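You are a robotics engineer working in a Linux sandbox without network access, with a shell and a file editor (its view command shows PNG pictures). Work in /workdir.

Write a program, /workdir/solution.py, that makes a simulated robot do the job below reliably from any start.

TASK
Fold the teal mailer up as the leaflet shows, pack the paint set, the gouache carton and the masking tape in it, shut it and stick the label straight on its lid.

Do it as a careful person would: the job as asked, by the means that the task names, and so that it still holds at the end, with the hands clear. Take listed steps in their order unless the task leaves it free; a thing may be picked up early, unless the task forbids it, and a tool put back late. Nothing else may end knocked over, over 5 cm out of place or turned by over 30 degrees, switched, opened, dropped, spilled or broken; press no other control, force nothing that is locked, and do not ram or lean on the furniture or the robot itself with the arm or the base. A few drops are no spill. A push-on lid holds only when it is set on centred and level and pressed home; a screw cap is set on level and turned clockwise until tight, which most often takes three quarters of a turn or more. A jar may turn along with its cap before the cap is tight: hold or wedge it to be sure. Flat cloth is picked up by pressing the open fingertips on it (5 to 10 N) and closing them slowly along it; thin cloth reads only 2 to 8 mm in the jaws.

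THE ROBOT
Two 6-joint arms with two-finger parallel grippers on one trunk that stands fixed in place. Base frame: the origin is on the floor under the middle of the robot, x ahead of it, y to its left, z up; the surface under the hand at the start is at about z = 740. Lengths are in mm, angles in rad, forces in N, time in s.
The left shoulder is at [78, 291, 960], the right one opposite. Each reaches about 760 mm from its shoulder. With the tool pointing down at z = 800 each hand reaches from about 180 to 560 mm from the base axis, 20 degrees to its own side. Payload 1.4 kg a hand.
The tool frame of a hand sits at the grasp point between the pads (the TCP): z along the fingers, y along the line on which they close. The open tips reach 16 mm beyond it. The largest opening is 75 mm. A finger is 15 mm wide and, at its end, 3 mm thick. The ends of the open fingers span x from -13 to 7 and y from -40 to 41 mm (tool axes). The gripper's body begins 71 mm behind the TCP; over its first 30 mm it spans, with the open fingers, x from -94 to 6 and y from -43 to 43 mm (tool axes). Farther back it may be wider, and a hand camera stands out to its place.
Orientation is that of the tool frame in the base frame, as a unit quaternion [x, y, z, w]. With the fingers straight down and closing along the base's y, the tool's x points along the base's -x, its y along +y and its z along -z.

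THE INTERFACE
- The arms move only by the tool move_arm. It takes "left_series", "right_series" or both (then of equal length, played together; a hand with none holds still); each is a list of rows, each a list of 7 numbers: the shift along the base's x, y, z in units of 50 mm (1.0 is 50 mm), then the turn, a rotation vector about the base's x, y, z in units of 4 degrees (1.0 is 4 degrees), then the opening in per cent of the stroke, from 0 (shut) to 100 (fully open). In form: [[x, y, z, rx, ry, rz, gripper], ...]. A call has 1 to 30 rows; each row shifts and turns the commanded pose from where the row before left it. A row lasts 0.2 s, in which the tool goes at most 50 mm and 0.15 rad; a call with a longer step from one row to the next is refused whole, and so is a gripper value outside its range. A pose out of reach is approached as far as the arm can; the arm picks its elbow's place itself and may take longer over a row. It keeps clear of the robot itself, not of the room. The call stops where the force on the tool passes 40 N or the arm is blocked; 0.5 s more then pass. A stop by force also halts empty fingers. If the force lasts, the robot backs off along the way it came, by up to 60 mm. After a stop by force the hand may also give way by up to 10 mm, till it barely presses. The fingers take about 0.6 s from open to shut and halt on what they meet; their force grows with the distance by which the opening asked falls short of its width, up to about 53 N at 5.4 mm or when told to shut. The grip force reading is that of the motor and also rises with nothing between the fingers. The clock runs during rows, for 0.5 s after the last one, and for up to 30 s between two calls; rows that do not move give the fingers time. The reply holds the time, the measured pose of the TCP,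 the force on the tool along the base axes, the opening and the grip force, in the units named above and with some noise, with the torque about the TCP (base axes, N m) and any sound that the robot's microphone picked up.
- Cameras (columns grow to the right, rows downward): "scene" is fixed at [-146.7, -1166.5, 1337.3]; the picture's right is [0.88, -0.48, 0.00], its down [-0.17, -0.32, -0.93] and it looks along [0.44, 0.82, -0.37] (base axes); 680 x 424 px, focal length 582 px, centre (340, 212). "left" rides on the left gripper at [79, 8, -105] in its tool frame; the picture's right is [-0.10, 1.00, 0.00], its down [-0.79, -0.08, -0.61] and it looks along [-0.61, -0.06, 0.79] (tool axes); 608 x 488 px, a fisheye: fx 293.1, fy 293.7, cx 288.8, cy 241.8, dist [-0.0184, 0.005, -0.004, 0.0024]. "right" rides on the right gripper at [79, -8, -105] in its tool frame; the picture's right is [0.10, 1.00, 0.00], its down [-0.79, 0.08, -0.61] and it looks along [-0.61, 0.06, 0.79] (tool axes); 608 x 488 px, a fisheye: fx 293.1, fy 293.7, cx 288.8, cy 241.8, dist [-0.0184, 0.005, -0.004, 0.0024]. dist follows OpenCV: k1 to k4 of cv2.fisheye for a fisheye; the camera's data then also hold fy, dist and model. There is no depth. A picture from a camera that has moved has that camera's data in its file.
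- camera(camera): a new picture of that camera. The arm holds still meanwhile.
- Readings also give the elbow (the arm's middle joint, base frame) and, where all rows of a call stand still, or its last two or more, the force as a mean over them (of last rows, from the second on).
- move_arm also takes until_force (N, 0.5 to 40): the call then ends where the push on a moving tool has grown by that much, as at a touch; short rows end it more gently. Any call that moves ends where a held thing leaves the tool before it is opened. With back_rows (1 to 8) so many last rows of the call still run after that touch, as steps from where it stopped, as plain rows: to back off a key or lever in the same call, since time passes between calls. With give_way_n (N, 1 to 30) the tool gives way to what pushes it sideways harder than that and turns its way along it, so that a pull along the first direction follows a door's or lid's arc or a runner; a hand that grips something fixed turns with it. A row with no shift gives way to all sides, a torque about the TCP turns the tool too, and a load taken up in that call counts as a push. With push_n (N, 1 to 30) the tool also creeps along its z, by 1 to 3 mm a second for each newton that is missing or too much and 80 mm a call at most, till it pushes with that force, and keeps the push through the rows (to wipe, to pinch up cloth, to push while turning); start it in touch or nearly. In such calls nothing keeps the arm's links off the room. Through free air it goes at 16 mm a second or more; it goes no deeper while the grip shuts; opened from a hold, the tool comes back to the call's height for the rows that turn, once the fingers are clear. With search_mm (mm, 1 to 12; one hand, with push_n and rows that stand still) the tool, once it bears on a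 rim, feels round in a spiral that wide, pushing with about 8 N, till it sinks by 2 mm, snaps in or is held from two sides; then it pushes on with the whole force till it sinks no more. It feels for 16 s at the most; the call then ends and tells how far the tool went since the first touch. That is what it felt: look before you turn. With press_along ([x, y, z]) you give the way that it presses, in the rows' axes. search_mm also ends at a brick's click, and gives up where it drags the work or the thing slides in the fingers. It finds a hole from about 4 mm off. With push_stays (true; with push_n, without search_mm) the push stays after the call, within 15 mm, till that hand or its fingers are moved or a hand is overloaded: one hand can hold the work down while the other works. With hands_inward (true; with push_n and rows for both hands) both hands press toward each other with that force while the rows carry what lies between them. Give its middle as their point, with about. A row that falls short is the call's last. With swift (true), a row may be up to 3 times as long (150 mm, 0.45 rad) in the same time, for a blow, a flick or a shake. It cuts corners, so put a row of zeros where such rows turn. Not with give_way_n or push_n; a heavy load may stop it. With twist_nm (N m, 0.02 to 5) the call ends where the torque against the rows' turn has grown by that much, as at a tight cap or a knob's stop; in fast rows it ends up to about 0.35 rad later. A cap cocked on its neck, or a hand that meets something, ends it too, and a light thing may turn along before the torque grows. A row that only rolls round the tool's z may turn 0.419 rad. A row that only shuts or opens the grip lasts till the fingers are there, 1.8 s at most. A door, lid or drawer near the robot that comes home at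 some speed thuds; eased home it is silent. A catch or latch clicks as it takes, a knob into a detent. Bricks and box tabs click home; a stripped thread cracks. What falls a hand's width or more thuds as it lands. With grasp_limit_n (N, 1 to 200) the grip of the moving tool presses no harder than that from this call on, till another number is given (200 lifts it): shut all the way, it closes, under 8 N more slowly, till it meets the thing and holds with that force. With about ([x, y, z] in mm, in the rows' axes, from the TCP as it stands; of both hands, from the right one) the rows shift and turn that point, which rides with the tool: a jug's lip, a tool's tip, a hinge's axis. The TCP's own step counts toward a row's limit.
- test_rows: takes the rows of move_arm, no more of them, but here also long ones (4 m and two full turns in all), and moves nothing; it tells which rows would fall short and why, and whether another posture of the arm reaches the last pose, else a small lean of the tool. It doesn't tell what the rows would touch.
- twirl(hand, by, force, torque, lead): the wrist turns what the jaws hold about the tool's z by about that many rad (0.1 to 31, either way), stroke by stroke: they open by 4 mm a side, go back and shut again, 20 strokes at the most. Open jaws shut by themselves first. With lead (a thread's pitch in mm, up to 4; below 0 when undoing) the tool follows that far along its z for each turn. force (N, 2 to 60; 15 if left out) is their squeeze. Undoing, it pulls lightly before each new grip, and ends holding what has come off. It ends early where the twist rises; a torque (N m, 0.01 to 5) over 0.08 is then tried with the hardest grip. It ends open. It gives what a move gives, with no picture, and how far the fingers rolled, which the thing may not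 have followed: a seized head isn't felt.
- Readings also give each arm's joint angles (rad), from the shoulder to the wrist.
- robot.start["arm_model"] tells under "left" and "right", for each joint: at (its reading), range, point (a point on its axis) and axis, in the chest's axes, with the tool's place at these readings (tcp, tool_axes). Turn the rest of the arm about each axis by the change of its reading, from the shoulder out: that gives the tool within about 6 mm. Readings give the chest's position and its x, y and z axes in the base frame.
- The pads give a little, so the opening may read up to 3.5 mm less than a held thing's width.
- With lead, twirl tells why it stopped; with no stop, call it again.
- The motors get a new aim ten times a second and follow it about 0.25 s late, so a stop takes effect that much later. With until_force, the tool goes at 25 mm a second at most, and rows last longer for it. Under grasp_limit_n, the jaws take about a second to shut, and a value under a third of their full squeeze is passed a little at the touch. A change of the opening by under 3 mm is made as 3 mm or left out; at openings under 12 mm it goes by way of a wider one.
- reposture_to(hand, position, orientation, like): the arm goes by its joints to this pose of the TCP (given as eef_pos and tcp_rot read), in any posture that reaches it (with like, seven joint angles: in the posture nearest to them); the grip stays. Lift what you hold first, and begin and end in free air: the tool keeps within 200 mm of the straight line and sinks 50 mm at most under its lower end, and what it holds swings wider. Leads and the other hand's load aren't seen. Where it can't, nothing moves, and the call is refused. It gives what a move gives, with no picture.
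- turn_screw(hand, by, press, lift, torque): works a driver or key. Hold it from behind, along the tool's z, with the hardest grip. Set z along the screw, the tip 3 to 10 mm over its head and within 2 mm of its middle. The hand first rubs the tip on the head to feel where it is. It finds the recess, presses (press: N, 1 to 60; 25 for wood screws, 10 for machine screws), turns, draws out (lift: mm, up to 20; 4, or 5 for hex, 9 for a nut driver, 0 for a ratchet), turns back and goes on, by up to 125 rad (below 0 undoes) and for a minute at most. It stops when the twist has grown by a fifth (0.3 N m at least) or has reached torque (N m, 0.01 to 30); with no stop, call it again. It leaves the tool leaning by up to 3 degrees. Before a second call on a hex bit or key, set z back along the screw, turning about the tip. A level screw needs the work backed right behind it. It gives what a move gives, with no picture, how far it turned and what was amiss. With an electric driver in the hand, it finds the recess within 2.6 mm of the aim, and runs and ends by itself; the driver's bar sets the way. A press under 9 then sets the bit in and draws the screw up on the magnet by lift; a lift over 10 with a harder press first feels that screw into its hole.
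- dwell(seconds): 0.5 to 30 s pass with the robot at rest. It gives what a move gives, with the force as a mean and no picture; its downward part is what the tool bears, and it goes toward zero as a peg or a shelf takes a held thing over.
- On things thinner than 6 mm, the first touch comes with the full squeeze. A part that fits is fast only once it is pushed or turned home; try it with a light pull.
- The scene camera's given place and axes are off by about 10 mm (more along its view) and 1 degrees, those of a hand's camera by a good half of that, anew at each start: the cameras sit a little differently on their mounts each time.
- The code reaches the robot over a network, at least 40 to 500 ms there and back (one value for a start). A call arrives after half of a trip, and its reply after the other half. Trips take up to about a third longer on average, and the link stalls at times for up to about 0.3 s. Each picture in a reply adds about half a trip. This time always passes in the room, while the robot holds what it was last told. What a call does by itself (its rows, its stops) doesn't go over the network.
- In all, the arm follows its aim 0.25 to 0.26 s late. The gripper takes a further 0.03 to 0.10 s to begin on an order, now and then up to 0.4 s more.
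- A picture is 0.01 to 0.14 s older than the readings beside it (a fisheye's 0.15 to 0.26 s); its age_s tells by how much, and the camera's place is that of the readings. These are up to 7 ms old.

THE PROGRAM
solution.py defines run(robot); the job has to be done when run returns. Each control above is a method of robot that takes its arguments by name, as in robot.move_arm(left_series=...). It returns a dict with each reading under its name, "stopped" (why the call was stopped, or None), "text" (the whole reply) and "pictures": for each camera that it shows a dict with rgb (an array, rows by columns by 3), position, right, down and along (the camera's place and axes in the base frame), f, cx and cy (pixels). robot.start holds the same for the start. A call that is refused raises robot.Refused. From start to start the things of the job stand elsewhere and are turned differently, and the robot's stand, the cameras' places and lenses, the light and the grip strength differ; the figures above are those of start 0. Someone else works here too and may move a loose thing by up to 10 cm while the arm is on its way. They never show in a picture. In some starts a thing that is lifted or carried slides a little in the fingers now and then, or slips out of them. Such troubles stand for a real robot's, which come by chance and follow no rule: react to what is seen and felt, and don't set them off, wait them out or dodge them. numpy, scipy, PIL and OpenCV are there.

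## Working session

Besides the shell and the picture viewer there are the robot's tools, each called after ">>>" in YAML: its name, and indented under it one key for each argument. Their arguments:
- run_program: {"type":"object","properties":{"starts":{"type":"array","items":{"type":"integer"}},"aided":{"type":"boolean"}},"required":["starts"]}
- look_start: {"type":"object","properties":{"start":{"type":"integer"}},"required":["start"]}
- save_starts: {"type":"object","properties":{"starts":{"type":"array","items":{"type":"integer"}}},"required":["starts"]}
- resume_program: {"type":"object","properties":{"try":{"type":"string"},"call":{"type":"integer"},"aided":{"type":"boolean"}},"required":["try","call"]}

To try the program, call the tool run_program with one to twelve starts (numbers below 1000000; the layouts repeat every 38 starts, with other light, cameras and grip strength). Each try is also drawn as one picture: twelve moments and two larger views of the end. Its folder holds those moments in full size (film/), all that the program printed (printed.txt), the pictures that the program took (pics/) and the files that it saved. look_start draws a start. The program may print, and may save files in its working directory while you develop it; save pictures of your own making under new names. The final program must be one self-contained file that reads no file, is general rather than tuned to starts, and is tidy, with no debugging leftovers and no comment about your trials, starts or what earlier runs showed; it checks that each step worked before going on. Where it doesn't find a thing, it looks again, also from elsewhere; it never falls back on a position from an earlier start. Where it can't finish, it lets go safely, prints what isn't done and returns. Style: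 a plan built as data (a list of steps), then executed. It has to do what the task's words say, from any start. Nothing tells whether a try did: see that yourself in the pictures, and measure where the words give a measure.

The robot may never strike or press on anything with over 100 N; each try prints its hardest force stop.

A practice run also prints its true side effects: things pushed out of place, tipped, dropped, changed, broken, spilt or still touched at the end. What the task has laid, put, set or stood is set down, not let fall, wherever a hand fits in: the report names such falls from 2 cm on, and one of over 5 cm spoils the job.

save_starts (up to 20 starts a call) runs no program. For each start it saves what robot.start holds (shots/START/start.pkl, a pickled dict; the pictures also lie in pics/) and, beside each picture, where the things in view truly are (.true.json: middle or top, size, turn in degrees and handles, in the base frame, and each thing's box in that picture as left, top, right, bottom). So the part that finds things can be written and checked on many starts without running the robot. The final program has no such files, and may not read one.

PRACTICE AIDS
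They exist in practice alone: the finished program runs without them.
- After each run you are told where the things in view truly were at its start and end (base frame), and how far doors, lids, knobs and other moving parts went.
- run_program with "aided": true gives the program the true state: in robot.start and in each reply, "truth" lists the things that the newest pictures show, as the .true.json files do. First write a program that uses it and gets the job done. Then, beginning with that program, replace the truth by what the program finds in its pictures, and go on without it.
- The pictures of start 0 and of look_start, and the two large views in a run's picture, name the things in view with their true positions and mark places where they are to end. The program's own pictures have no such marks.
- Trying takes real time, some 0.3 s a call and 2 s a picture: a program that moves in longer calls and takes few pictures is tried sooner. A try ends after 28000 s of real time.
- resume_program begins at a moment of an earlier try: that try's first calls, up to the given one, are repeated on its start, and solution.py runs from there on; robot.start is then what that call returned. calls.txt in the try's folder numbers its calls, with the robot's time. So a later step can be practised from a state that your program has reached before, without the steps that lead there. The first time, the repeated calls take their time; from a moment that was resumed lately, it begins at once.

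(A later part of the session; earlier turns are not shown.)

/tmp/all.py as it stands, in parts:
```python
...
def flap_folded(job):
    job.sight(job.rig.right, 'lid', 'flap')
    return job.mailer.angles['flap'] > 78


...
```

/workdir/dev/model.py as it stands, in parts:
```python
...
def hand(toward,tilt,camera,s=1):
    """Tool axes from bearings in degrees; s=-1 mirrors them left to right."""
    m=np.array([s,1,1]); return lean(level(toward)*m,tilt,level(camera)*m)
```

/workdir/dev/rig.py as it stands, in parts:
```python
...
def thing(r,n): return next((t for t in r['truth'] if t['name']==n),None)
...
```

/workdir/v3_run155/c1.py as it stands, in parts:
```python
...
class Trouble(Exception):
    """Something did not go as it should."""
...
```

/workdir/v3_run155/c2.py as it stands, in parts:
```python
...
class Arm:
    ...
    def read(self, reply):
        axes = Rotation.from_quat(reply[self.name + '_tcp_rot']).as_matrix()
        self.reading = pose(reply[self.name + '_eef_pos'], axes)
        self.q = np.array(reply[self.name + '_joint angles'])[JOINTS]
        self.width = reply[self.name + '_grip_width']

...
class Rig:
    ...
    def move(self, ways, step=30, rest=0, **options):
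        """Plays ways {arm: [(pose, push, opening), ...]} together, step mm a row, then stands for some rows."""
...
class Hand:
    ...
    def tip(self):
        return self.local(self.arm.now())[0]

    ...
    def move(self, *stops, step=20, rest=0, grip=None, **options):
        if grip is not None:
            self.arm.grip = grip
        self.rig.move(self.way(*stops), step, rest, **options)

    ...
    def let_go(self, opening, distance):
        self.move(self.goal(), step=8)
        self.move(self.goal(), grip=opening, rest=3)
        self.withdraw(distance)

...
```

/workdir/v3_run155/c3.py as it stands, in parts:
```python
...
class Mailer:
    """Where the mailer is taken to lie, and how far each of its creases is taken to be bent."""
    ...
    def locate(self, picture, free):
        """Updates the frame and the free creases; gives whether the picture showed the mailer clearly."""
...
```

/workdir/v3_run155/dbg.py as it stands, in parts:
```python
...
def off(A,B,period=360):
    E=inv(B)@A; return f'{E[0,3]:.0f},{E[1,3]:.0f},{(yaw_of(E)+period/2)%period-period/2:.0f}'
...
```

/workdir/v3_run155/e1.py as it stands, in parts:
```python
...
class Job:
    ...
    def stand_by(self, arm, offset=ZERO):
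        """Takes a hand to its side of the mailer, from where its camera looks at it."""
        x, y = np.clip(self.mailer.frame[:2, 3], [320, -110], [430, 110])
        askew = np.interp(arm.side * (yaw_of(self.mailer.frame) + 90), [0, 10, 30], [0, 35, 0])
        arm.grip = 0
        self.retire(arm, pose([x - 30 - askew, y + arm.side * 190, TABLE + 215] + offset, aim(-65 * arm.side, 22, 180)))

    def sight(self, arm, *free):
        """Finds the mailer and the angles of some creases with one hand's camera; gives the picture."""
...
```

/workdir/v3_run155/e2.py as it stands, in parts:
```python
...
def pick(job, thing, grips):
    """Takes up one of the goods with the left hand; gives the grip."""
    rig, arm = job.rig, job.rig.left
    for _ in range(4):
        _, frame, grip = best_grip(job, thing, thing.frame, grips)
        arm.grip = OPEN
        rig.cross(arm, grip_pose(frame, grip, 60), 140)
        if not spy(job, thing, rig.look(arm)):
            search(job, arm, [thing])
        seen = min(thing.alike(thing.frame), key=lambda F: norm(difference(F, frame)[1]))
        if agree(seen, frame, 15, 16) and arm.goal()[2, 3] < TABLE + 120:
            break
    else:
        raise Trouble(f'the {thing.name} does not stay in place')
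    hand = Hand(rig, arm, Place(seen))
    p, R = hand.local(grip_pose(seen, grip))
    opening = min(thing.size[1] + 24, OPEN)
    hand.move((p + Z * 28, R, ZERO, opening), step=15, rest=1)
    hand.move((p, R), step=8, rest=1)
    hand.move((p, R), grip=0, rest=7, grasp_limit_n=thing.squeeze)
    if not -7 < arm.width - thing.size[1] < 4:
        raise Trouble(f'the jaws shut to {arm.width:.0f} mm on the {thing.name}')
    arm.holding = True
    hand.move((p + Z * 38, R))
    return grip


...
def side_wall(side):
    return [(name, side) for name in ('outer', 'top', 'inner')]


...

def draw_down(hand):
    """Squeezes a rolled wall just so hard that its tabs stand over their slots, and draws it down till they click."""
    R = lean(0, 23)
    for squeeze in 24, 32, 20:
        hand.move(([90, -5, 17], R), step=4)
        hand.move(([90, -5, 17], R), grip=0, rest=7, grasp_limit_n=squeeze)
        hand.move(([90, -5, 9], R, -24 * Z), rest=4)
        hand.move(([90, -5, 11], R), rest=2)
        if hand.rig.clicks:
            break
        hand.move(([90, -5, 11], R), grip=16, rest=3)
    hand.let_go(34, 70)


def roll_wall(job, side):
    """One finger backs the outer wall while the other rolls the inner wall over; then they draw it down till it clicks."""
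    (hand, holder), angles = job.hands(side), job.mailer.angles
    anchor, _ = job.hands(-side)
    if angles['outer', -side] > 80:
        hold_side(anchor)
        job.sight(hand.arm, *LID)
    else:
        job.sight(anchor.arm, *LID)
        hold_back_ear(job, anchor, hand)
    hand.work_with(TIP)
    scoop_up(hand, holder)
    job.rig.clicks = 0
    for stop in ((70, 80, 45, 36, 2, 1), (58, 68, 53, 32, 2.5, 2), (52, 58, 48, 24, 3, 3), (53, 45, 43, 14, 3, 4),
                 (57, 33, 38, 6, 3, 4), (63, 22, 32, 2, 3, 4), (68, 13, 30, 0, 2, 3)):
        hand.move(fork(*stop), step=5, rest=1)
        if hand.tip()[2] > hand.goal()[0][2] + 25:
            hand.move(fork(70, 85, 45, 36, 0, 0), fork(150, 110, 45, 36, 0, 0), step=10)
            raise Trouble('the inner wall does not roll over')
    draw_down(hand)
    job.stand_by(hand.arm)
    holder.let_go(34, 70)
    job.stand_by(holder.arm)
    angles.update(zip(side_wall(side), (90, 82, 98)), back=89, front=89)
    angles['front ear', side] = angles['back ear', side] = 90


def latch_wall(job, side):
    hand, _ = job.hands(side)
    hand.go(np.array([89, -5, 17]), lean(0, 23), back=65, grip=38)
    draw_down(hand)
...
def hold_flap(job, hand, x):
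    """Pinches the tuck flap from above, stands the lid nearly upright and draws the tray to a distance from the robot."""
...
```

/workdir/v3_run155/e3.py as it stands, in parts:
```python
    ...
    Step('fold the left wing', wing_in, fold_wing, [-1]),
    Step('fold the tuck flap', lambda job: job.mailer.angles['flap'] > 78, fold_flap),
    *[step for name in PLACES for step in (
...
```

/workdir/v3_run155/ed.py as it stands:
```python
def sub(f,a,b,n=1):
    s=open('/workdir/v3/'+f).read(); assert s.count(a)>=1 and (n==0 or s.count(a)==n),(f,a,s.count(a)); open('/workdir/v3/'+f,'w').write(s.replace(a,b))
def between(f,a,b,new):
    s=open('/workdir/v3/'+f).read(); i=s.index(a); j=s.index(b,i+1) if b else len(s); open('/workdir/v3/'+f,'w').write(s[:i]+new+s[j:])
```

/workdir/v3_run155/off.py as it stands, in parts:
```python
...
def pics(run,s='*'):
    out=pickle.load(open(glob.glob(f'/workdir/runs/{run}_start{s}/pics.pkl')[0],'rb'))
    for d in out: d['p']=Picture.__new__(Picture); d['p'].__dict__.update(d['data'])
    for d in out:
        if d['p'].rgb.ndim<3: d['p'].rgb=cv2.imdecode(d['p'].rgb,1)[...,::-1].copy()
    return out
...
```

```bash
cd /workdir/v3 && sed -n '/^def on_flap/,$p' e2.py; cat c3.py; cat off.py | cut -c1-220
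```

```text
def on_flap(angles, lid, flap):
    """The pinch on the tuck flap, for the hand that comes from -x, with the lid and the flap at these angles."""
    p, n, _ = spot('flap', {**angles, 'lid': lid, 'flap': flap}, 18, -30)
    return p + n * BOARD / 2, turn(X, max(angles['back'] + lid + flap - 90, 0)) @ aim(0, 25, 180)


def hold_flap(job, hand, x):
    """Pinches the tuck flap from above, stands the lid nearly upright and draws the tray to a distance from the robot."""
    angles, station = job.mailer.angles, job.stations['closing']
    hand.pinch(*on_flap(angles, angles['lid'], angles['flap']), 60, (0.8, 4.5), 260, 50)
    angles.update(back=90, lid=-8, flap=8)
    job.mailer.frame = on_table(x, station[1, 3], yaw_of(station))
    hand.move(on_flap(angles, -8, 8), step=8, rest=1)


def wing_in(job, side):
    job.sight(job.hands(side)[0].arm, 'lid', 'flap', ('wing', side))
    return job.mailer.angles['wing', side] > 82


def fold_wing(job, side):
    """The far hand holds the lid by its flap; the near one strokes the wing far over."""
    (hand, holder), angles = job.hands(side), job.mailer.angles

    def at(angle):
        p, n, up = spot(('wing', 1), {**angles, ('wing', 1): angle}, 35, 177.7)
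        R = lean(np.interp(angle, [30, 160], [40, 28]), np.interp(angle, [20, 140], [15, 42]))
        return p - n * np.interp(angle, [0, 60, 130, 170], [10, 4, 4, 0]), n, up, R

    hold_flap(job, holder, 375)
    holder.push(-12 * spot('lid', angles, 50, 0)[2])
    job.sight(hand.arm, 'lid', 'flap')
    p, n, _, R = at(0)
    hand.work_with(TIP)
    hand.go(p - n * 12 + 40 * X, R, 150, back=0, grip=0)
    hand.move((p - n * 12, R))
    hand.stroke([at(angle) for angle in (10, 35, 60, 85, 110, 130, 150)], 2, 3)
    (p, _, _, R), (end, n, _, axes) = at(85), at(168)
    hand.move(*[(end, axes, 2.5 * n)] * 2, *[at(angle)[::3] for angle in (150, 120, 85)], (p + [50, -10, 20], R), step=12)
    job.stand_by(hand.arm)
    holder.let_go(40, 60)
    job.stand_by(holder.arm)
    angles.update({('wing', side): 93, 'lid': -12, 'flap': 5})


def fold_flap(job):
    """The left hand holds the tray; the right one lays the lid back and folds the flap far over."""
    (holder, hand), angles = job.hands(-1), job.mailer.angles
    job.sight(hand.arm, 'lid', 'flap')
    hold_flap(job, hand, 400)
    job.sight(holder.arm, 'lid', 'flap')
    hold = np.array([90, -28, 40]), lean(1, 31)
    hold_side(holder, *hold, force=1)
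    job.mailer.frame = shifted(job.mailer.frame, 13 * X)
    job.rig.move({**holder.way((*hold, -8 * Z)), **hand.way(on_flap(angles, -20, 45))}, step=8)
    for bends in (-40, 85), (-55, 115), (-65, 135), (-70, 150):
        hand.move(on_flap(angles, *bends), step=12)
    hand.wait(10)
    if hand.arm.width < 0.8:
        raise Trouble('the flap slipped out of the jaws')
    hand.move(on_flap(angles, -55, 115), on_flap(angles, -40, 90), step=12, rest=1)
    hand.let_go(40, 70)
    job.stand_by(hand.arm)
    holder.let_go(36, 50)
    job.stand_by(holder.arm)
    angles.update(lid=-37, flap=88)
# ---------------------------------------------------------------- the mailer

BOARD = 3.0
SIDES = (1, -1)


def die_cut():
    """name: (parent, a point of the crease, the way from the crease to the free edge, outline), lying flat."""
    def whole(half):
        return half + [(-x, y) for x, y in half[::-1]]

    notch = [(5.5, -101.6), (9.5, -105.5), (10.9, -111)]
    panels = {
        'base': (None, None, None, whole([(93.2, -56.5), (93.2, 56.5)])),
        'front': ('base', (0, -56.5), (0, -1), whole(notch + [(89.9, -111), (89.9, -56.5)])),
        'back': ('base', (0, 56.5), (0, 1), whole([(89.9, 56.5), (89.9, 111.7)])),
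        'lid': ('back', (0, 111.7), (0, 1), whole([(82, 111.7), (82, 221)])),
        'flap': ('lid', (0, 221), (0, 1), whole([(77, 221), (77, 248), (74.5, 258), (68.5, 264), (60, 267.5)])),
    }
    ear = [(89.9, 59), (137.7, 59), (141.9, 63.5), (141.9, 93.3), (117.5, 107.3), (89.9, 109.4)]
    wing = [(82, 113), (89.9, 115.5), (103, 123), (112, 133.5), (127.5, 159.5), (127.5, 198), (82, 213.5)]
    for s in SIDES:
        for name, parent, outline in (
                ('front ear', 'front', [(x, -y) for x, y in ear]), ('back ear', 'back', ear), ('wing', 'lid', wing),
                ('outer', 'base', [(93.2, -57), (148.3, -57), (148.3, 57), (93.2, 57)]),
                ('top', ('outer', s), [(148.3, -53.8), (155.1, -53.8), (155.1, 53.8), (148.3, 53.8)]),
                ('inner', ('top', s), [(155.1, -53.8), (208, -50.4), (208, 50.4), (155.1, 53.8)])):
            panels[name, s] = (parent, (s * outline[0][0], 0), (s, 0), [(s * x, y) for x, y in outline])
    return panels


PANELS = die_cut()


def panel_pose(name, angles):
    """Carries points of the flat blank to where they lie with the creases at these angles."""
    parent, point, out, _ = PANELS[name]
    if parent is None:
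        return np.eye(4)
    crease = about(np.r_[point, BOARD / 2], turn((out[1], -out[0], 0), angles.get(name, 0)))
    return panel_pose(parent, angles) @ crease


def spot(name, angles, r, along):
    """A point r from a panel's crease on its outer face, the face's normal and the way up the panel."""
    _, point, out, _ = PANELS[name]
    P, out = panel_pose(name, angles), np.r_[out, 0]
    return apply(P, np.r_[point, 0] + out * r + np.abs(np.cross(out, Z)) * along), P[:3, 2], P[:3, :3] @ out


def hangs_on(name, crease):
    return name == crease or name is not None and hangs_on(PANELS[name][0], crease)


def flat_map():
    """The number of the panel at each half millimetre of the flat blank, and -1 beside it."""
    cells = np.full((1200, 1200), -1, np.int16)
    for k, panel in enumerate(PANELS.values()):
        cv2.fillPoly(cells, [np.int32(np.round(np.array(panel[3]) * 2 + 600))], k)
    return cells


FLAT = flat_map()


def panel_at(points):
    return FLAT[tuple(np.clip(points[..., k] * 2 + 600.5, 0, 1199).astype(int) for k in (1, 0))]


def rim(step=5.0):
    """Points round all panels of the flat blank; for each the way along the edge, the way out and the panel's number."""
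    found = []
    for k, panel in enumerate(PANELS.values()):
        corners = np.c_[panel[3], np.zeros(len(panel[3]))]
        sense = np.sign(np.cross(corners, np.roll(corners, -1, 0))[:, 2].sum())
        for a, b in zip(corners, np.roll(corners, -1, 0)):
            way, n = unit(b - a), math.ceil(norm(b - a) / step)
            found += [(a + (b - a) * t, way, np.cross(way, Z) * sense, k) for t in np.arange(1, n) / n]
    return [np.array(column) for column in zip(*found)]


RIM, RIM_WAY, RIM_OUT, RIM_PANEL = rim()
RIM_CUT = panel_at(RIM + RIM_OUT * 1.2) < 0


def panel_poses(angles):
    return np.array([panel_pose(name, angles) for name in PANELS])


def carried(poses, points):
    return np.einsum('nij,nj->ni', poses[:, :3, :3], points) + poses[:, :3, 3]


# ---------------------------------------------------------------- seeing the mailer

NEAR, FAR = (6, 3, 2), (16, 10, 6, 3, 2)        # how far off an edge is sought in each round of a fit, in pixels


def is_teal(rgb):
    r, g, b = np.moveaxis(np.asarray(rgb, np.float32), -1, 0)
    return ((g - r) / (g + r + 20) > 0.14) & (g > 0.76 * b)


def teal_votes(rgb):
    """1 for the mailer's teal, 0 for what is as dark as the robot, and -1 for all else."""
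    return np.where(is_teal(rgb), 1.0, -1.0 * (rgb[..., 0] > 85))


def sight_lines(poses, eye, rays):
    """How far each ray goes till it meets each panel; infinite where it misses."""
    back = inv(poses)
    eyes, rays = back[:, :3, :3] @ eye + back[:, :3, 3], np.einsum('kij,nj->kni', back[:, :3, :3], rays)
    t = (BOARD * (eyes[:, 2:] > BOARD / 2) - eyes[:, 2:]) / (rays[..., 2] + 1e-9)
    hit = panel_at(eyes[:, None] + rays * t[..., None]) == np.arange(len(poses))[:, None]
    return np.where(hit & (t > 0), t, np.inf)


def teal_borders(picture, T, angles):
    """The rim points at which teal should end, seen from T in the mailer's frame: panels, flat points, pixels, normals."""
    poses, eye = panel_poses(angles), T[:3, 3]
    P = poses[RIM_PANEL]
    upper = ((eye - carried(P, RIM)) * P[:, :3, 2]).sum(1, keepdims=True) > BOARD / 2
    near, far = RIM + Z * BOARD * upper, RIM + Z * BOARD * ~upper
    uv, *others = (picture.project(carried(P, p), T) for p in (near, near + RIM_WAY, near + RIM_OUT, far))
    along, out, edge = np.array(others) - uv
    normals = along[:, ::-1] * [1, -1] / (norm(along, axis=1, keepdims=True) + 1e-9)
    normals *= np.sign((out * normals).sum(1, keepdims=True))
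    inside, *outside = (sight_lines(poses, eye, picture.rays(uv + k * normals, T)) for k in (-2.5, 1.5, 4))
    own = inside[RIM_PANEL, np.arange(len(RIM))]
    shown = np.isfinite(own) & (np.minimum(inside, outside[0]).min(0) > np.minimum(own, norm(carried(P, near) - eye, axis=1)) - 3)
    alone = np.isinf(outside).all((0, 1)) | RIM_CUT & ((edge * normals).sum(1) > 1.3)
    keep = shown & alone & (norm(along, axis=1) > 0.2)
    return RIM_PANEL[keep], near[keep], uv[keep], normals[keep]


def find_edges(picture, pixels, normals, reach):
    """How far along each normal teal ends, whether it does, and whether the robot leaves that place in view."""
    t = np.arange(-reach - 4, reach + 4.01, 0.5)
    rgb = picture.sample(np.r_[pixels[:, None] + t[:, None] * normals[:, None], np.zeros((1, len(t), 2))])[:-1]
    green, tint = rgb[..., 1], rgb[..., 1] - rgb[..., 0]
    k, rows = np.arange(8, len(t) - 8), np.arange(len(pixels))[:, None]
    fall = tint[:, k - 2] + tint[:, k - 1] - tint[:, k + 1] - tint[:, k + 2]
    fall *= is_teal(rgb)[:, k - 5] & (tint[:, k + 3] < 0.6 * tint[:, k - 5]) & (green[:, k + 8] > 0.6 * green[:, k - 5])
    fall *= 1 - 0.5 * np.abs(t[k]) / reach
    window = fall.argmax(1)[:, None] + 8 + np.arange(-4, 5)
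    slope = np.maximum(tint[rows, window - 1] - tint[rows, window + 1], 0) ** 2 + 1e-6
    clear = (teal_votes(rgb[:, len(t) // 2 + np.array([-8, 8])]) != 0).all(1)
    return (slope * t[window]).sum(1) / slope.sum(1), fall.max(1) > 12, clear


def agreement(picture, T, angles, reach, crease='base'):
    """How many border points of the panels that hang on a crease find their edge, and how many are in view."""
    panels, _, pixels, normals = teal_borders(picture, T, angles)
    chosen = np.array([hangs_on(name, crease) for name in PANELS])[panels]
    offsets, good, clear = find_edges(picture, pixels[chosen], normals[chosen], reach)
    return (good * np.maximum(1 - (offsets / (reach + 1)) ** 2, 0)).sum(), (good | clear).sum()


def fit_borders(picture, frame, angles, free=(), slack=(1.0, 0.3), reaches=FAR):
    """Fits the mailer's frame and its free creases to a picture whose camera may be off by slack (mm, degrees).

    Gives the frame, the angles and the camera's pose in that frame.
    """
    spread = np.r_[30, 30, 8, np.repeat(slack, 3), [15] * len(free)]
    x = np.zeros(len(spread))

    def state(x):
        F = nudged(frame, [x[0], x[1], 0, 0, 0, x[2]])
        return F, {**angles, **{name: angles.get(name, 0) + d for name, d in zip(free, x[9:])}}, inv(F) @ nudged(picture.pose, x[3:9])

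    for reach in reaches:
        _, bent, T = state(x)
        panels, points, pixels, normals = teal_borders(picture, T, bent)
        offsets, good, _ = find_edges(picture, pixels, normals, reach)
        if good.sum() < 12:
            break

        def misfit(x):
            _, bent, T = state(x)
            return (((picture.project(carried(panel_poses(bent)[panels], points), T) - pixels) * normals).sum(1) - offsets)[good]

        errors = misfit(x)
        J = np.array([(misfit(x + 0.05 * e) - errors) / 0.05 for e in np.eye(len(x))]).T
        for _ in range(6):
            scale = max(0.5, 1.5 * np.median(np.abs(errors)))
            W = J.T / (1 + (errors / (2 * scale)) ** 2) / 4
            step = -np.linalg.solve(W @ J + np.diag(spread ** -2.0), W @ errors + x / spread ** 2)
            x, errors = x + step, errors + J @ step
    return state(x)


def find_blank(picture):
    """The flat blank's frame as one picture suggests it, by matching its shape to a view from above."""
    cell = 6.0
    xs, ys = np.arange(-100, 950, cell), np.arange(-650, 650, cell)
    grid = np.stack([*np.meshgrid(xs, ys), np.full((len(ys), len(xs)), TABLE)], -1)
    votes, best = np.float32(teal_votes(picture.sample(picture.project(grid)))), (0, np.eye(4))
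    patch = np.stack([*np.meshgrid(*[np.arange(-50, 51) * cell] * 2), np.zeros((101, 101))], -1)
    for yaw in range(0, 360, 4):
        shape = np.float32(panel_at(patch @ turn(Z, yaw)) >= 0)
        shape = 2 * shape - cv2.dilate(shape, np.ones((13, 13)))
        _, score, _, (i, j) = cv2.minMaxLoc(cv2.filter2D(votes, -1, shape, borderType=cv2.BORDER_CONSTANT))
        best = max(best, (score, on_table(xs[i], ys[j], yaw)), key=lambda b: b[0])
    return best[1]


def find_folded(picture, frame, angles):
    """The frame near a former one at which a partly folded mailer covers the most teal."""
    points = carried(panel_poses(angles)[RIM_PANEL], RIM - RIM_OUT * 5)[::5]
    shifts = np.stack([*np.mgrid[-130:131:10, -130:131:10], np.zeros((27, 27))], -1).reshape(-1, 3)
    best = (-np.inf, frame)
    for yaw in range(-42, 43, 6):
        F = nudged(frame, [0, 0, 0, 0, 0, yaw])
        scores = teal_votes(picture.sample(picture.project(apply(F, points) + shifts[:, None]))).sum(1)
        best = max(best, (scores.max(), shifted(F, shifts[scores.argmax()])), key=lambda b: b[0])
    return best[1]


class Mailer:
    """Where the mailer is taken to lie, and how far each of its creases is taken to be bent."""

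    def __init__(self):
        self.frame, self.angles = None, dict.fromkeys(PANELS, 0.0)

    def points(self):
        return apply(self.frame, carried(panel_poses(self.angles)[RIM_PANEL], RIM))

    def fit(self, picture, frame, free, reaches):
        """Its frame and angles by one picture, starting from a frame; also the share of its borders that agree."""
        frame, angles, T = fit_borders(picture, frame, self.angles, free, reaches=reaches)
        for crease in free:
            found, shown = agreement(picture, T, angles, 2, crease)
            if found < 0.7 * shown + 2:
                def score(angle):
                    found, shown = agreement(picture, T, {**angles, crease: angle}, 5, crease)
                    return found - 0.4 * shown - abs(angle - self.angles[crease]) / 40

                angle = max(range(-48, 91 if crease == 'lid' else 115, 6), key=score)
                frame, angles, T = fit_borders(picture, frame, {**angles, crease: angle}, free, reaches=NEAR)
        angles['lid'] = min(angles['lid'], 91)
        found, shown = agreement(picture, T, angles, 2)
        return found / max(shown, 50), frame, angles

    def locate(self, picture, free):
        """Updates the frame and the free creases; gives whether the picture showed the mailer clearly."""
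        fits = [self.fit(picture, self.frame, free, reaches) for reaches in (NEAR, FAR)]
        if max(fit[0] for fit in fits) < 0.7:
            rough = find_blank(picture) if self.angles['back'] < 20 else find_folded(picture, self.frame, self.angles)
            fits.append(self.fit(picture, rough, free, FAR))
        share, frame, angles = max(fits, key=lambda fit: fit[0])
        if share > 0.5:
            self.frame = frame
            self.angles.update(angles)
        return share > 0.5
import glob,pickle,json,sys,time,os
os.makedirs('/tmp/dry',exist_ok=True); os.chdir('/tmp/dry')
for _f in sorted(glob.glob('/workdir/v3/[cde][0-9].py'))+['/workdir/v3/dbg.py']: exec(compile(open(_f).read(),_f,'exec'))
def start(s): return pickle.load(open(f'/workdir/shots/{s}/start.pkl','rb'))
def truth(s):
    T={}
    for c in ('scene','left','right'):
        for t in json.load(open(f'/workdir/shots/{s}/pics/000_{c}.true.json'))['things']: T[t['name']]=t
    return T
def sheet(ims,n,fn='/tmp/m.png'):
    H=max(i.shape[0] for i in ims); W=max(i.shape[1] for i in ims)
    ims=[cv2.copyMakeBorder(np.ascontiguousarray(i),0,H-i.shape[0],0,W-i.shape[1],0) for i in ims]
    while len(ims)%n: ims.append(ims[0]*0)
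    cv2.imwrite(fn,np.vstack([np.hstack(ims[i:i+n]) for i in range(0,len(ims),n)])[...,::-1])
import itertools
ST=start(13); RIG=Rig(type('R',(),{'start':ST}))
def hands(F,side=1):
    m=Mailer(); m.frame=F; near,far=RIG.arms[::-side]
    return Hand(RIG,near,m,side),Hand(RIG,far,m,side)
def st(h,p,R,f=(0,0,0),pt=TIP,w=0,q=None):
    """margin, balls, guard, body gap, tool pose in the (mirrored) mailer frame, q"""
    a=h.arm; h.work_with(pt); T=h.pose(np.array(p,float),R); q,e=a.solve(T,a.rest if q is None else q)
    qc=q+a.point_jacobian(q).T@(h.axes()@np.array(f,float))*(1+FLEX)/STIFFNESS
    m=-e/100 if e>1 else min(min((x-a.limits[0]).min(),(a.limits[1]-x).min(),x[2]-.45) for x in (q,qc))
    B=balls(a,qc); body=np.where(B[:,2]-B[:,3]<860,B[:,0]-B[:,3]-168,99).min()
    return dict(m=m,B=balls(a,q),G=guard(a,qc),body=body,T=pose(np.array(p,float)-R@pt,R),q=q,w=w)
def cl(s,A,skip=25):
    c=clear(s['T'],s['w'],A,skip,99); return min([(v,k) for k,v in c.items()]+[(99,'')])
def path(h,stops):
    """stops: (angles,p,R,f,pt,w)"""
    out=[]; q=None
    for A,*x in stops: s=st(h,*x,q=q); q=s['q']; s['A']=A; out.append(s)
    return out
def report(P,skip=25): return dict(m=round(min(s['m'] for s in P),2),body=round(min(s['body'] for s in P)),cl=[cl(s,s['A'],skip) for s in P])
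def pair(s,P): return min(apart(s['T'],s['w'],x['T'],x['w']) for x in P),min(gap(s['G'],x['G']) for x in P)
def search(cases,p,f,tilts=(0,15,30,45,55),towards=range(0,360,20),cams=range(0,360,45),n=6,pt=TIP,w=0,skip=25):
    """cases: (hand, path of the other hand)"""
    out=[]
    for tilt in tilts:
        for to in (towards if tilt else [0]):
            for cam in cams:
                R=aim(to,tilt,to+cam); s=dict(T=pose(np.array(p,float)-R@pt,R),w=w)
                c=min(cl(s,x['A'],skip) for x in cases[0][1][::2]+cases[0][1][-1:])
                if c[0]<3: continue
                r=[]
                for h,P in cases:
                    s=st(h,p,R,f,pt,w); r.append((s['m'],s['body'],*pair(s,P)))
                    if s['m']<.08: break
                r=np.min(r,0)
                if r[0]>=.08: out.append((min(r[1]+10,r[2],r[3],c[0]+8,40)+10*min(r[0],.5),(to,tilt,(to+cam)%360),r.round(2).tolist(),c))
    for x in sorted(out,key=lambda x:-x[0])[:n]: print(round(x[0]),x[1],'m%.2f body%.0f gap%.0f guard%.0f'%tuple(x[2]),x[3])
def face(name,A,x,r,off=-3):
    """a point off the outer face of a panel (flat coordinates) and its normal"""
    P=panel_pose(name,A); return apply(P,[x,r,off]),P[:3,2]
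def pics(run,s='*'):
    out=pickle.load(open(glob.glob(f'/workdir/runs/{run}_start{s}/pics.pkl')[0],'rb'))
    for d in out: d['p']=Picture.__new__(Picture); d['p'].__dict__.update(d['data'])
    for d in out:
        if d['p'].rgb.ndim<3: d['p'].rgb=cv2.imdecode(d['p'].rgb,1)[...,::-1].copy()
    return out
def load(run,name,s='*'): return pickle.load(open(glob.glob(f'/workdir/runs/{run}_start{s}/ck_{name}.pkl')[0],'rb'))[0]
```

```bash
cd /workdir/v3 && cat > /tmp/t1.py <<'EOF'
exec(open('/workdir/v3/off.py').read())
Mailer.locate=_locate
for s in (30,31,32,36,37,11,21,8,33,50,58,86):
    P=pics(155,s); o=[]
    a=[d for d in P if d['arm']=='right' and d['angles']['wing',-1]>80 and d['angles']['flap']<30][-1:]
    b=[d for d in P if d['arm']=='right' and d['angles']['flap']>80 and d['angles']['lid']<0][:2]
    for d in a+b:
        m=Mailer(); m.frame=d['frame']; m.angles=dict(d['angles']); m.angles.update(lid=-37,flap=88)
        ok=m.locate(d['p'],('lid','flap'))
        o.append(f"{int(ok)} li {m.angles['lid']:.0f}/{d['A']['lid']:.0f} fl {m.angles['flap']:.0f}/{d['A']['flap']:.0f}")
    print(s,' | '.join(o))
EOF
python3 /tmp/t1.py
```

```text
30 1 li -19/-21 fl 4/9 | 1 li -39/-37 fl 91/89 | 1 li -39/-37 fl 91/89
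31 1 li -18/-20 fl 5/10 | 1 li -39/-35 fl 90/88 | 1 li -38/-35 fl 90/88
32 1 li -18/-20 fl 5/9 | 1 li -38/-35 fl 91/89 | 1 li -38/-35 fl 90/89
36 1 li -16/-19 fl 4/8 | 1 li -38/-36 fl 90/89 | 1 li -38/-36 fl 90/89
37 1 li -19/-21 fl 6/10 | 1 li -37/-35 fl 90/88 | 1 li -37/-35 fl 90/88
11 1 li -16/-18 fl 3/8 | 1 li -37/-35 fl 88/88 | 1 li -37/-35 fl 89/88
21 1 li -17/-19 fl 3/7 | 1 li -40/-36 fl 90/89 | 1 li -39/-36 fl 91/89
8 1 li -17/-19 fl 3/8 | 1 li -38/-36 fl 90/89 | 1 li -38/-35 fl 91/89
33 1 li -17/-20 fl 4/9 | 1 li -39/-36 fl 91/89 | 1 li -39/-36 fl 91/89
50 1 li -16/-18 fl 2/8 | 1 li -37/-35 fl 90/88 | 1 li -37/-35 fl 90/88
58 1 li -18/-19 fl 3/8 | 1 li -37/-34 fl 90/88 | 1 li -37/-34 fl 89/88
86 1 li -18/-20 fl 3/8 | 1 li -37/-35 fl 90/88 | 1 li -37/-35 fl 90/88
```

```bash
cd /workdir/v3 && cat > /tmp/e.py <<'EOF'
from ed import *
sub('e2.py','''def fold_flap(job):''','''def flap_folded(job):
    job.sight(job.rig.right, 'lid', 'flap')
    return job.mailer.angles['flap'] > 78


def fold_flap(job):''')
sub('e2.py','''    job.sight(hand.arm, 'lid', 'flap')
    hold_flap(job, hand, 400)''','''    hold_flap(job, hand, 400)''')
sub('e3.py',"lambda job: job.mailer.angles['flap'] > 78, fold_flap","flap_folded, fold_flap")
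sub('e2.py','''    hand.move((p, R), step=8, rest=1)
    hand.move((p, R), grip=0, rest=7, grasp_limit_n=thing.squeeze)''','''    hand.move((p, R), step=8, rest=1)
    if hand.tip()[2] > p[2] + 9:
        raise Trouble(f'a finger stands on the {thing.name}')
    hand.move((p, R), grip=0, rest=7, grasp_limit_n=thing.squeeze)''')
sub('e2.py','''    draw_down(hand)
    job.stand_by(hand.arm)
    holder.let_go(34, 70)
    job.stand_by(holder.arm)
    angles.update(zip(side_wall(side), (90, 82, 98)), back=89, front=89)
    angles['front ear', side] = angles['back ear', side] = 90
''','''    angles.update(zip(side_wall(side), (90, 82, 98)), back=89, front=89)
    angles['front ear', side] = angles['back ear', side] = 90
    draw_down(hand)
    job.stand_by(hand.arm)
    holder.let_go(34, 70)
    job.stand_by(holder.arm)
''')
EOF
PYTHONPATH=. python3 /tmp/e.py; for s in 30 31 32 36 37 11 21 8 33 50 58 86; do echo -n "$s: "; grep "LAB" ../runs/155_start$s/trace.txt | sed 's/ *# LAB //; s/ true /~/; s/,z.*//' | tr '\n' ' '; grep -o "label=[^ ]*" ../runs/155_start$s/printed.txt; done; sed -n '/STEP25/,/STEP26/p' ../runs/155_start86/trace.txt | tail -24 | cut -c1-110
```

```text
30: 0,5,-3~3,5,-1 -0,-2,1~2,-1,3 1,-4,-1~2,-2,-1 1,-4,-1~2,-1,-1 label=3,-2,-1,z56,t2
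31: 1,5,-3~2,4,-1 -1,-1,0~1,-1,3 2,-4,-1~2,-3,-1 2,-3,-1~2,-2,-1 label=2,-3,0,z56,t2
32: 0,4,-2~1,4,0 -1,-1,0~-0,-0,3 3,-3,-2~2,-2,-1 -3,-0,0~-4,1,1 label=-4,1,1,z56,t2
36: -2,6,-1~-2,6,1 0,3,0~1,2,1 1,-0,-0~2,-1,1 1,-5,-2~1,-4,-2 -2,2,-1~-2,2,0 label=-2,2,0,z56,t2
37: 1,1,-6~3,2,-4 0,-1,1~3,2,3 5,-2,-1~4,-0,-1 -1,1,-1~-2,1,0 label=-2,2,1,z56,t2
11: 7,-3,-3~6,-5,-1 -1,3,2~0,3,2 1,-0,-2~1,-0,0 2,-3,-1~1,-3,-1 label=1,-3,-2,z56,t2
21: 1,8,-3~3,6,-1 -2,-2,1~1,-3,3 1,1,0~3,1,2 2,-2,-2~2,-1,-3 2,-1,-2~3,-1,-3 label=3,-2,-3,z56,t2
8: 5,7,-4~5,6,-1 -1,-2,1~-0,-1,3 1,-3,-1~-0,-3,0 label=-0,-4,0,z56,t2
33: 6,9,-6~7,7,-4 -2,-2,-1~-0,-3,2 -0,-1,2~2,-1,3 2,0,-2~2,2,-2 2,0,-2~2,2,-2 label=2,1,-2,z56,t2
50: 3,4,-1~5,4,-1 0,-0,-0~1,-0,1 2,-2,-2~1,-1,-3 -2,2,-0~-3,2,0 label=-3,3,1,z57,t2
58: -0,5,-1~2,6,1 -1,-2,0~2,-0,2 3,-3,-2~2,-1,-1 label=2,-1,-1,z57,t2
86: 1,4,2~1,-0,3 -1,-1,1~-0,-2,1 1,-1,2~-0,-1,4 label=-0,-3,3,z56,t2
500 R -26,-21,114 e1,-0,0 w0 |  -0,-2,1,z97,t40
   # SEE 2,1,1
   # LAB -1,-1,1 true -0,-2,1,z97,t40
502 R -26,-24,71 e1,1,-1 w0 | li=90 -0,-1,4,z67,t11
   # SEE 2,1,1
   # LAB 1,-1,2 true -0,-1,4,z67,t11
504 L -50,19,111 e0,1,1 w0 | fl=90 li=89 -0,-1,4,z68,t10
505 L 25,18,69 e1,0,9 f0,0,-6 w0 | fl=95 li=84 -0,-1,4,z68,t4
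506 L 1,22,68 e1,0,8 f0,0,-6 w0 |  -0,-1,4,z68,t4
507 R -27,-23,72 e0,2,-2 w10 | fl=93 li=86 @=(401,9,741,-83,0) -0,-1,3,z66,t2
508 R -46,-63,98 e-1,-1,-1 w10 |  rBODY5 -0,-3,3,z61,t2
509 R 16,-81,107 e-1,0,-1 w10 |  -0,-3,3,z61,t2
510 R 320,-169,206 e0,1,1 w10 |  -0,-3,3,z61,t2
511 L 0,-21,63 e0,-1,3 f0,0,-8 w0 | fl=89 li=91 -0,-3,3,z56,t2
512 L 25,19,64 e-1,-1,4 f0,0,-6 w0 |  -0,-3,3,z56,t2
513 L 25,-21,63 e-1,-1,3 f0,0,-6 w0 |  -0,-3,3,z56,t2
514 L -1,-1,63 e-1,-1,3 f0,0,-6 w0 | fl=88 -0,-3,3,z56,t2
515 L -27,20,63 e-1,0,4 f0,0,-6 w0 |  -0,-3,3,z56,t2
516 L -27,-21,61 e-1,-1,2 f0,0,-6 w0 |  -0,-3,3,z56,t2
517 L -0,-31,62 e-0,-1,3 f0,0,-12 w0 |  -0,-3,3,z56,t2
518 L -33,-18,107 e-1,-1,-2 w0 |  -0,-3,3,z56,t2
519 L -190,-28,202 e-1,-1,0 w0 |  -0,-3,3,z56,t2
   # SEE 3,2,0
   # STEP26 see that the lid stays shut Wl=89 fl=88 li=91 BEl=90 ba=91 Wr=89 Ol=90 Tl=82 Il=97 BEr=90 Or=90 Tr
```

```bash
cd /workdir/v3 && cat ../runs/1{49,50,51,55}_start*/trace.txt | grep -o "heard.*" | sort | uniq -c; for d in ../runs/1{51,55}_start*; do echo -n "${d##*start}:"; grep -o "STEP[0-9]*\|heard.*" $d/trace.txt | awk '/STEP/{s=$0} /heard/{printf " %s=%d", substr(s,5), gsub(/click/,"")}'; echo -n "; "; done; cat c1.py c4.py
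```

```text
     88 heard: click, click
12: 10=2 11=2; 14: 9=2 11=2; 17: 9=2 11=2; 18: 9=2 11=2; 19: 9=2 11=2; 20:; 23: 9=2 11=2; 24: 10=2 11=2; 28: 9=2 11=2; 29: 9=2 11=2; 47: 9=2 11=2; 86: 9=2 11=2; 11: 10=2 12=2; 21: 11=2 12=2; 30: 10=2 12=2; 31: 10=2 12=2; 32: 10=2 12=2; 33: 10=2 12=2; 36: 10=2 12=2; 37: 10=2 12=2; 50: 11=2 12=2; 58: 10=2 12=2; 8: 10=2 12=2; 86: 10=2 12=2; """Folds a roll-end mailer, packs it, shuts it and labels it.

Lengths are in mm, forces in N, joint angles in rad and all other angles in degrees.
The mailer's frame has its origin under the middle of the base, x to the right and y to the back wall.
"""
import math
import re
from collections import namedtuple
from contextlib import suppress

import cv2
import numpy as np
from numpy.linalg import inv, norm
from scipy import ndimage
from scipy.optimize import least_squares
from scipy.spatial.transform import Rotation

TABLE = 740.0
X, Y, Z = np.eye(3)
ZERO = np.zeros(3)


class Trouble(Exception):
    """Something did not go as it should."""


# ---------------------------------------------------------------- geometry

def unit(v):
    return np.asarray(v, float) / norm(v)


def capped(v, most):
    return v * most / max(norm(v), most)


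def sin(degrees):
    return math.sin(math.radians(degrees))


def cos(degrees):
    return math.cos(math.radians(degrees))


def bearing(degrees):
    return np.array([cos(degrees), sin(degrees), 0.0])


def wrap(degrees):
    return (degrees + 180) % 360 - 180


def heading(d):
    return math.degrees(math.atan2(d[1], d[0]))


def from_rotvec(v):
    return cv2.Rodrigues(np.array(v, float))[0]


def to_rotvec(R):
    return cv2.Rodrigues(np.ascontiguousarray(R))[0].ravel()


def turn(axis, degrees):
    return from_rotvec(unit(axis) * math.radians(degrees))


def pose(p, R=np.eye(3)):
    T = np.eye(4)
    T[:3, :3], T[:3, 3] = R, p
    return T


def about(p, R):
    """The turn R about the point p."""
    return pose(p - R @ p, R)


def on_table(x, y, yaw):
    return pose([x, y, TABLE], turn(Z, yaw))


def yaw_of(T):
    return heading(T[:3, 0])


def apply(T, points):
    return np.asarray(points, float) @ T[:3, :3].T + T[:3, 3]


def shifted(T, d):
    return pose(T[:3, 3] + d, T[:3, :3])


def nudged(T, x):
    """T moved along its own axes by x[:3] and turned about them by x[3:6] degrees."""
    return T @ pose(x[:3], from_rotvec(np.radians(x[3:6])))


def difference(A, B):
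    """The shift and the rotation vector that take B to A."""
    return A[:3, 3] - B[:3, 3], to_rotvec(A[:3, :3] @ B[:3, :3].T)


def agree(A, B, mm, degrees):
    d, w = difference(A, B)
    return norm(d) < mm and norm(w) < math.radians(degrees)


def blend(A, B, t):
    d, w = difference(B, A)
    return pose(A[:3, 3] + d * t, from_rotvec(w * t) @ A[:3, :3])


def aim(toward, tilt, camera):
    """Tool axes: fingers down with the hand camera on one bearing, then tilted to point toward another."""
    x = bearing(camera)
    return turn(np.cross(bearing(toward), Z), tilt) @ np.c_[x, np.cross(-Z, x), -Z]


def lean(inward, forward):
    """Tool axes with the camera toward -y, pointing toward -x and toward +y by these angles."""
    return turn(Y, inward) @ aim(90, forward, 270)


class Picture:
    """A hand camera's picture, with its fisheye lens and its pose."""

    def __init__(self, data):
        self.rgb = data['rgb']
        self.focal = np.array([data['f'], data['fy']])
        self.centre = np.array([data['cx'], data['cy']])
        self.fisheye = np.array(data['dist'])
        axes = np.c_[data['right'], data['down'], data['along']]
        self.pose = pose(data['position'], Rotation.from_matrix(axes).as_matrix())

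    def stretch(self, angle):
        return np.polyval(np.r_[self.fisheye[::-1], 1], np.minimum(angle ** 2, 2.5))

    def project(self, points, T=None):
        T = self.pose if T is None else T
        p = (np.asarray(points, float) - T[:3, 3]) @ T[:3, :3]
        r = norm(p[..., :2], axis=-1, keepdims=True) + 1e-9
        angle = np.arctan2(r, p[..., 2:])
        return p[..., :2] / r * angle * self.stretch(angle) * self.focal + self.centre

    def rays(self, pixels, T=None):
        x = (np.asarray(pixels, float) - self.centre) / self.focal
        angle = r = norm(x, axis=-1, keepdims=True) + 1e-9
        for _ in range(5):
            angle = r / self.stretch(angle)
        return np.concatenate([x / r * np.sin(angle), np.cos(angle)], -1) @ (self.pose if T is None else T)[:3, :3].T

    def on_level(self, pixels, z):
        """Where the rays through these pixels meet the height z."""
        rays = self.rays(pixels)
        return self.pose[:3, 3] + rays * (z - self.pose[2, 3]) / rays[..., 2:]

    def sample(self, pixels):
        """Colours at a two-dimensional array of pixels; black outside the picture."""
        uv = np.asarray(pixels, np.float32)
        return cv2.remap(self.rgb.astype(np.float32), uv[..., 0], uv[..., 1], cv2.INTER_LINEAR)


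# ---------------------------------------------------------------- calibration

FIT_SPREAD = np.array([1.5, 2, 2, 4, 3, 3, 30, 30, 30, 0.5, 1, 0.5, 4, 4, 4, 1.5, 1.5, 1.5])

# Views of the blank: the hand's aim, then its place outward, inward and up from the blank's middle.
SURVEY_VIEWS = [
    ((0, 0, 180), (-60, -30, 250)), ((0, 0, 180), (-70, 0, 170)), ((0, 0, 180), (-120, -30, 120)),
    ((40, 35, 220), (0, 0, 110)), ((70, 40, 150), (-20, 20, 110)), ((0, 15, 110), (-20, 30, 110)),
    ((-70, 35, 200), (-30, 0, 110)), ((0, 20, 260), (-20, -30, 110)), ((50, 45, 290), (-10, 0, 110)),
    ((0, 30, 180), (30, 0, 100)),
]


class Survey:
    """Fits the kinematics of both arms to views of the blank, which may have been moved between them."""

    def __init__(self, rig):
        self.arms, self.views, self.frames = rig.arms, [], []
        self.first = [(arm.q, arm.reading[:3, 3]) for arm in self.arms]

    def count(self, arm):
        return sum(view[0] is arm for view in self.views)

    def add(self, arm, camera, frame, moved):
        """Takes in a view; camera is its pose in the blank's frame. Gives the blank's frame."""
        if moved or not self.frames:
            self.frames.append(frame)
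        self.views.append((arm, arm.loaded(), camera, len(self.frames) - 1, arm.target + arm.trim - arm.q))
        x = np.concatenate([arm.fit for arm in self.arms] + [np.zeros(3 * len(self.frames))])
        self.frames = self.adopt(least_squares(self.misfit, x, loss='soft_l1', f_scale=2, max_nfev=12).x)
        return self.frames[-1]

    def adopt(self, x):
        for arm, fit in zip(self.arms, x[:36].reshape(2, 18)):
            arm.adopt(fit)
        return [nudged(F, [a, b, 0, 0, 0, c]) for F, (a, b, c) in zip(self.frames, x[36:].reshape(-1, 3))]

    def misfit(self, x):
        frames, out = self.adopt(x), [x[:36] / np.tile(FIT_SPREAD, 2), x[36:] / 100]
        for arm, q, camera, k, _ in self.views:
            d, w = difference(arm.actual(q)[0], frames[k] @ camera @ inv(arm.mount))
            out += [d / 0.8, w * 330]
        out += [(arm.actual(q)[0][:3, 3] - p) / 10 for arm, (q, p) in zip(self.arms, self.first)]
        return np.concatenate(out)

    def trim(self, arm):
        """Makes up for the steady part of the joints' lag behind their commands."""
        views = [view for view in self.views if view[0] is arm][1:]
        jacobians = [arm.actual(view[1])[1] * np.repeat([1, 100], 3)[:, None] for view in views]
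        normal = sum(J.T @ J for J in jacobians) + 100 ** 2 * np.eye(6)
        arm.trim = np.linalg.solve(normal, sum(J.T @ J @ view[4] for J, view in zip(jacobians, views)))
```

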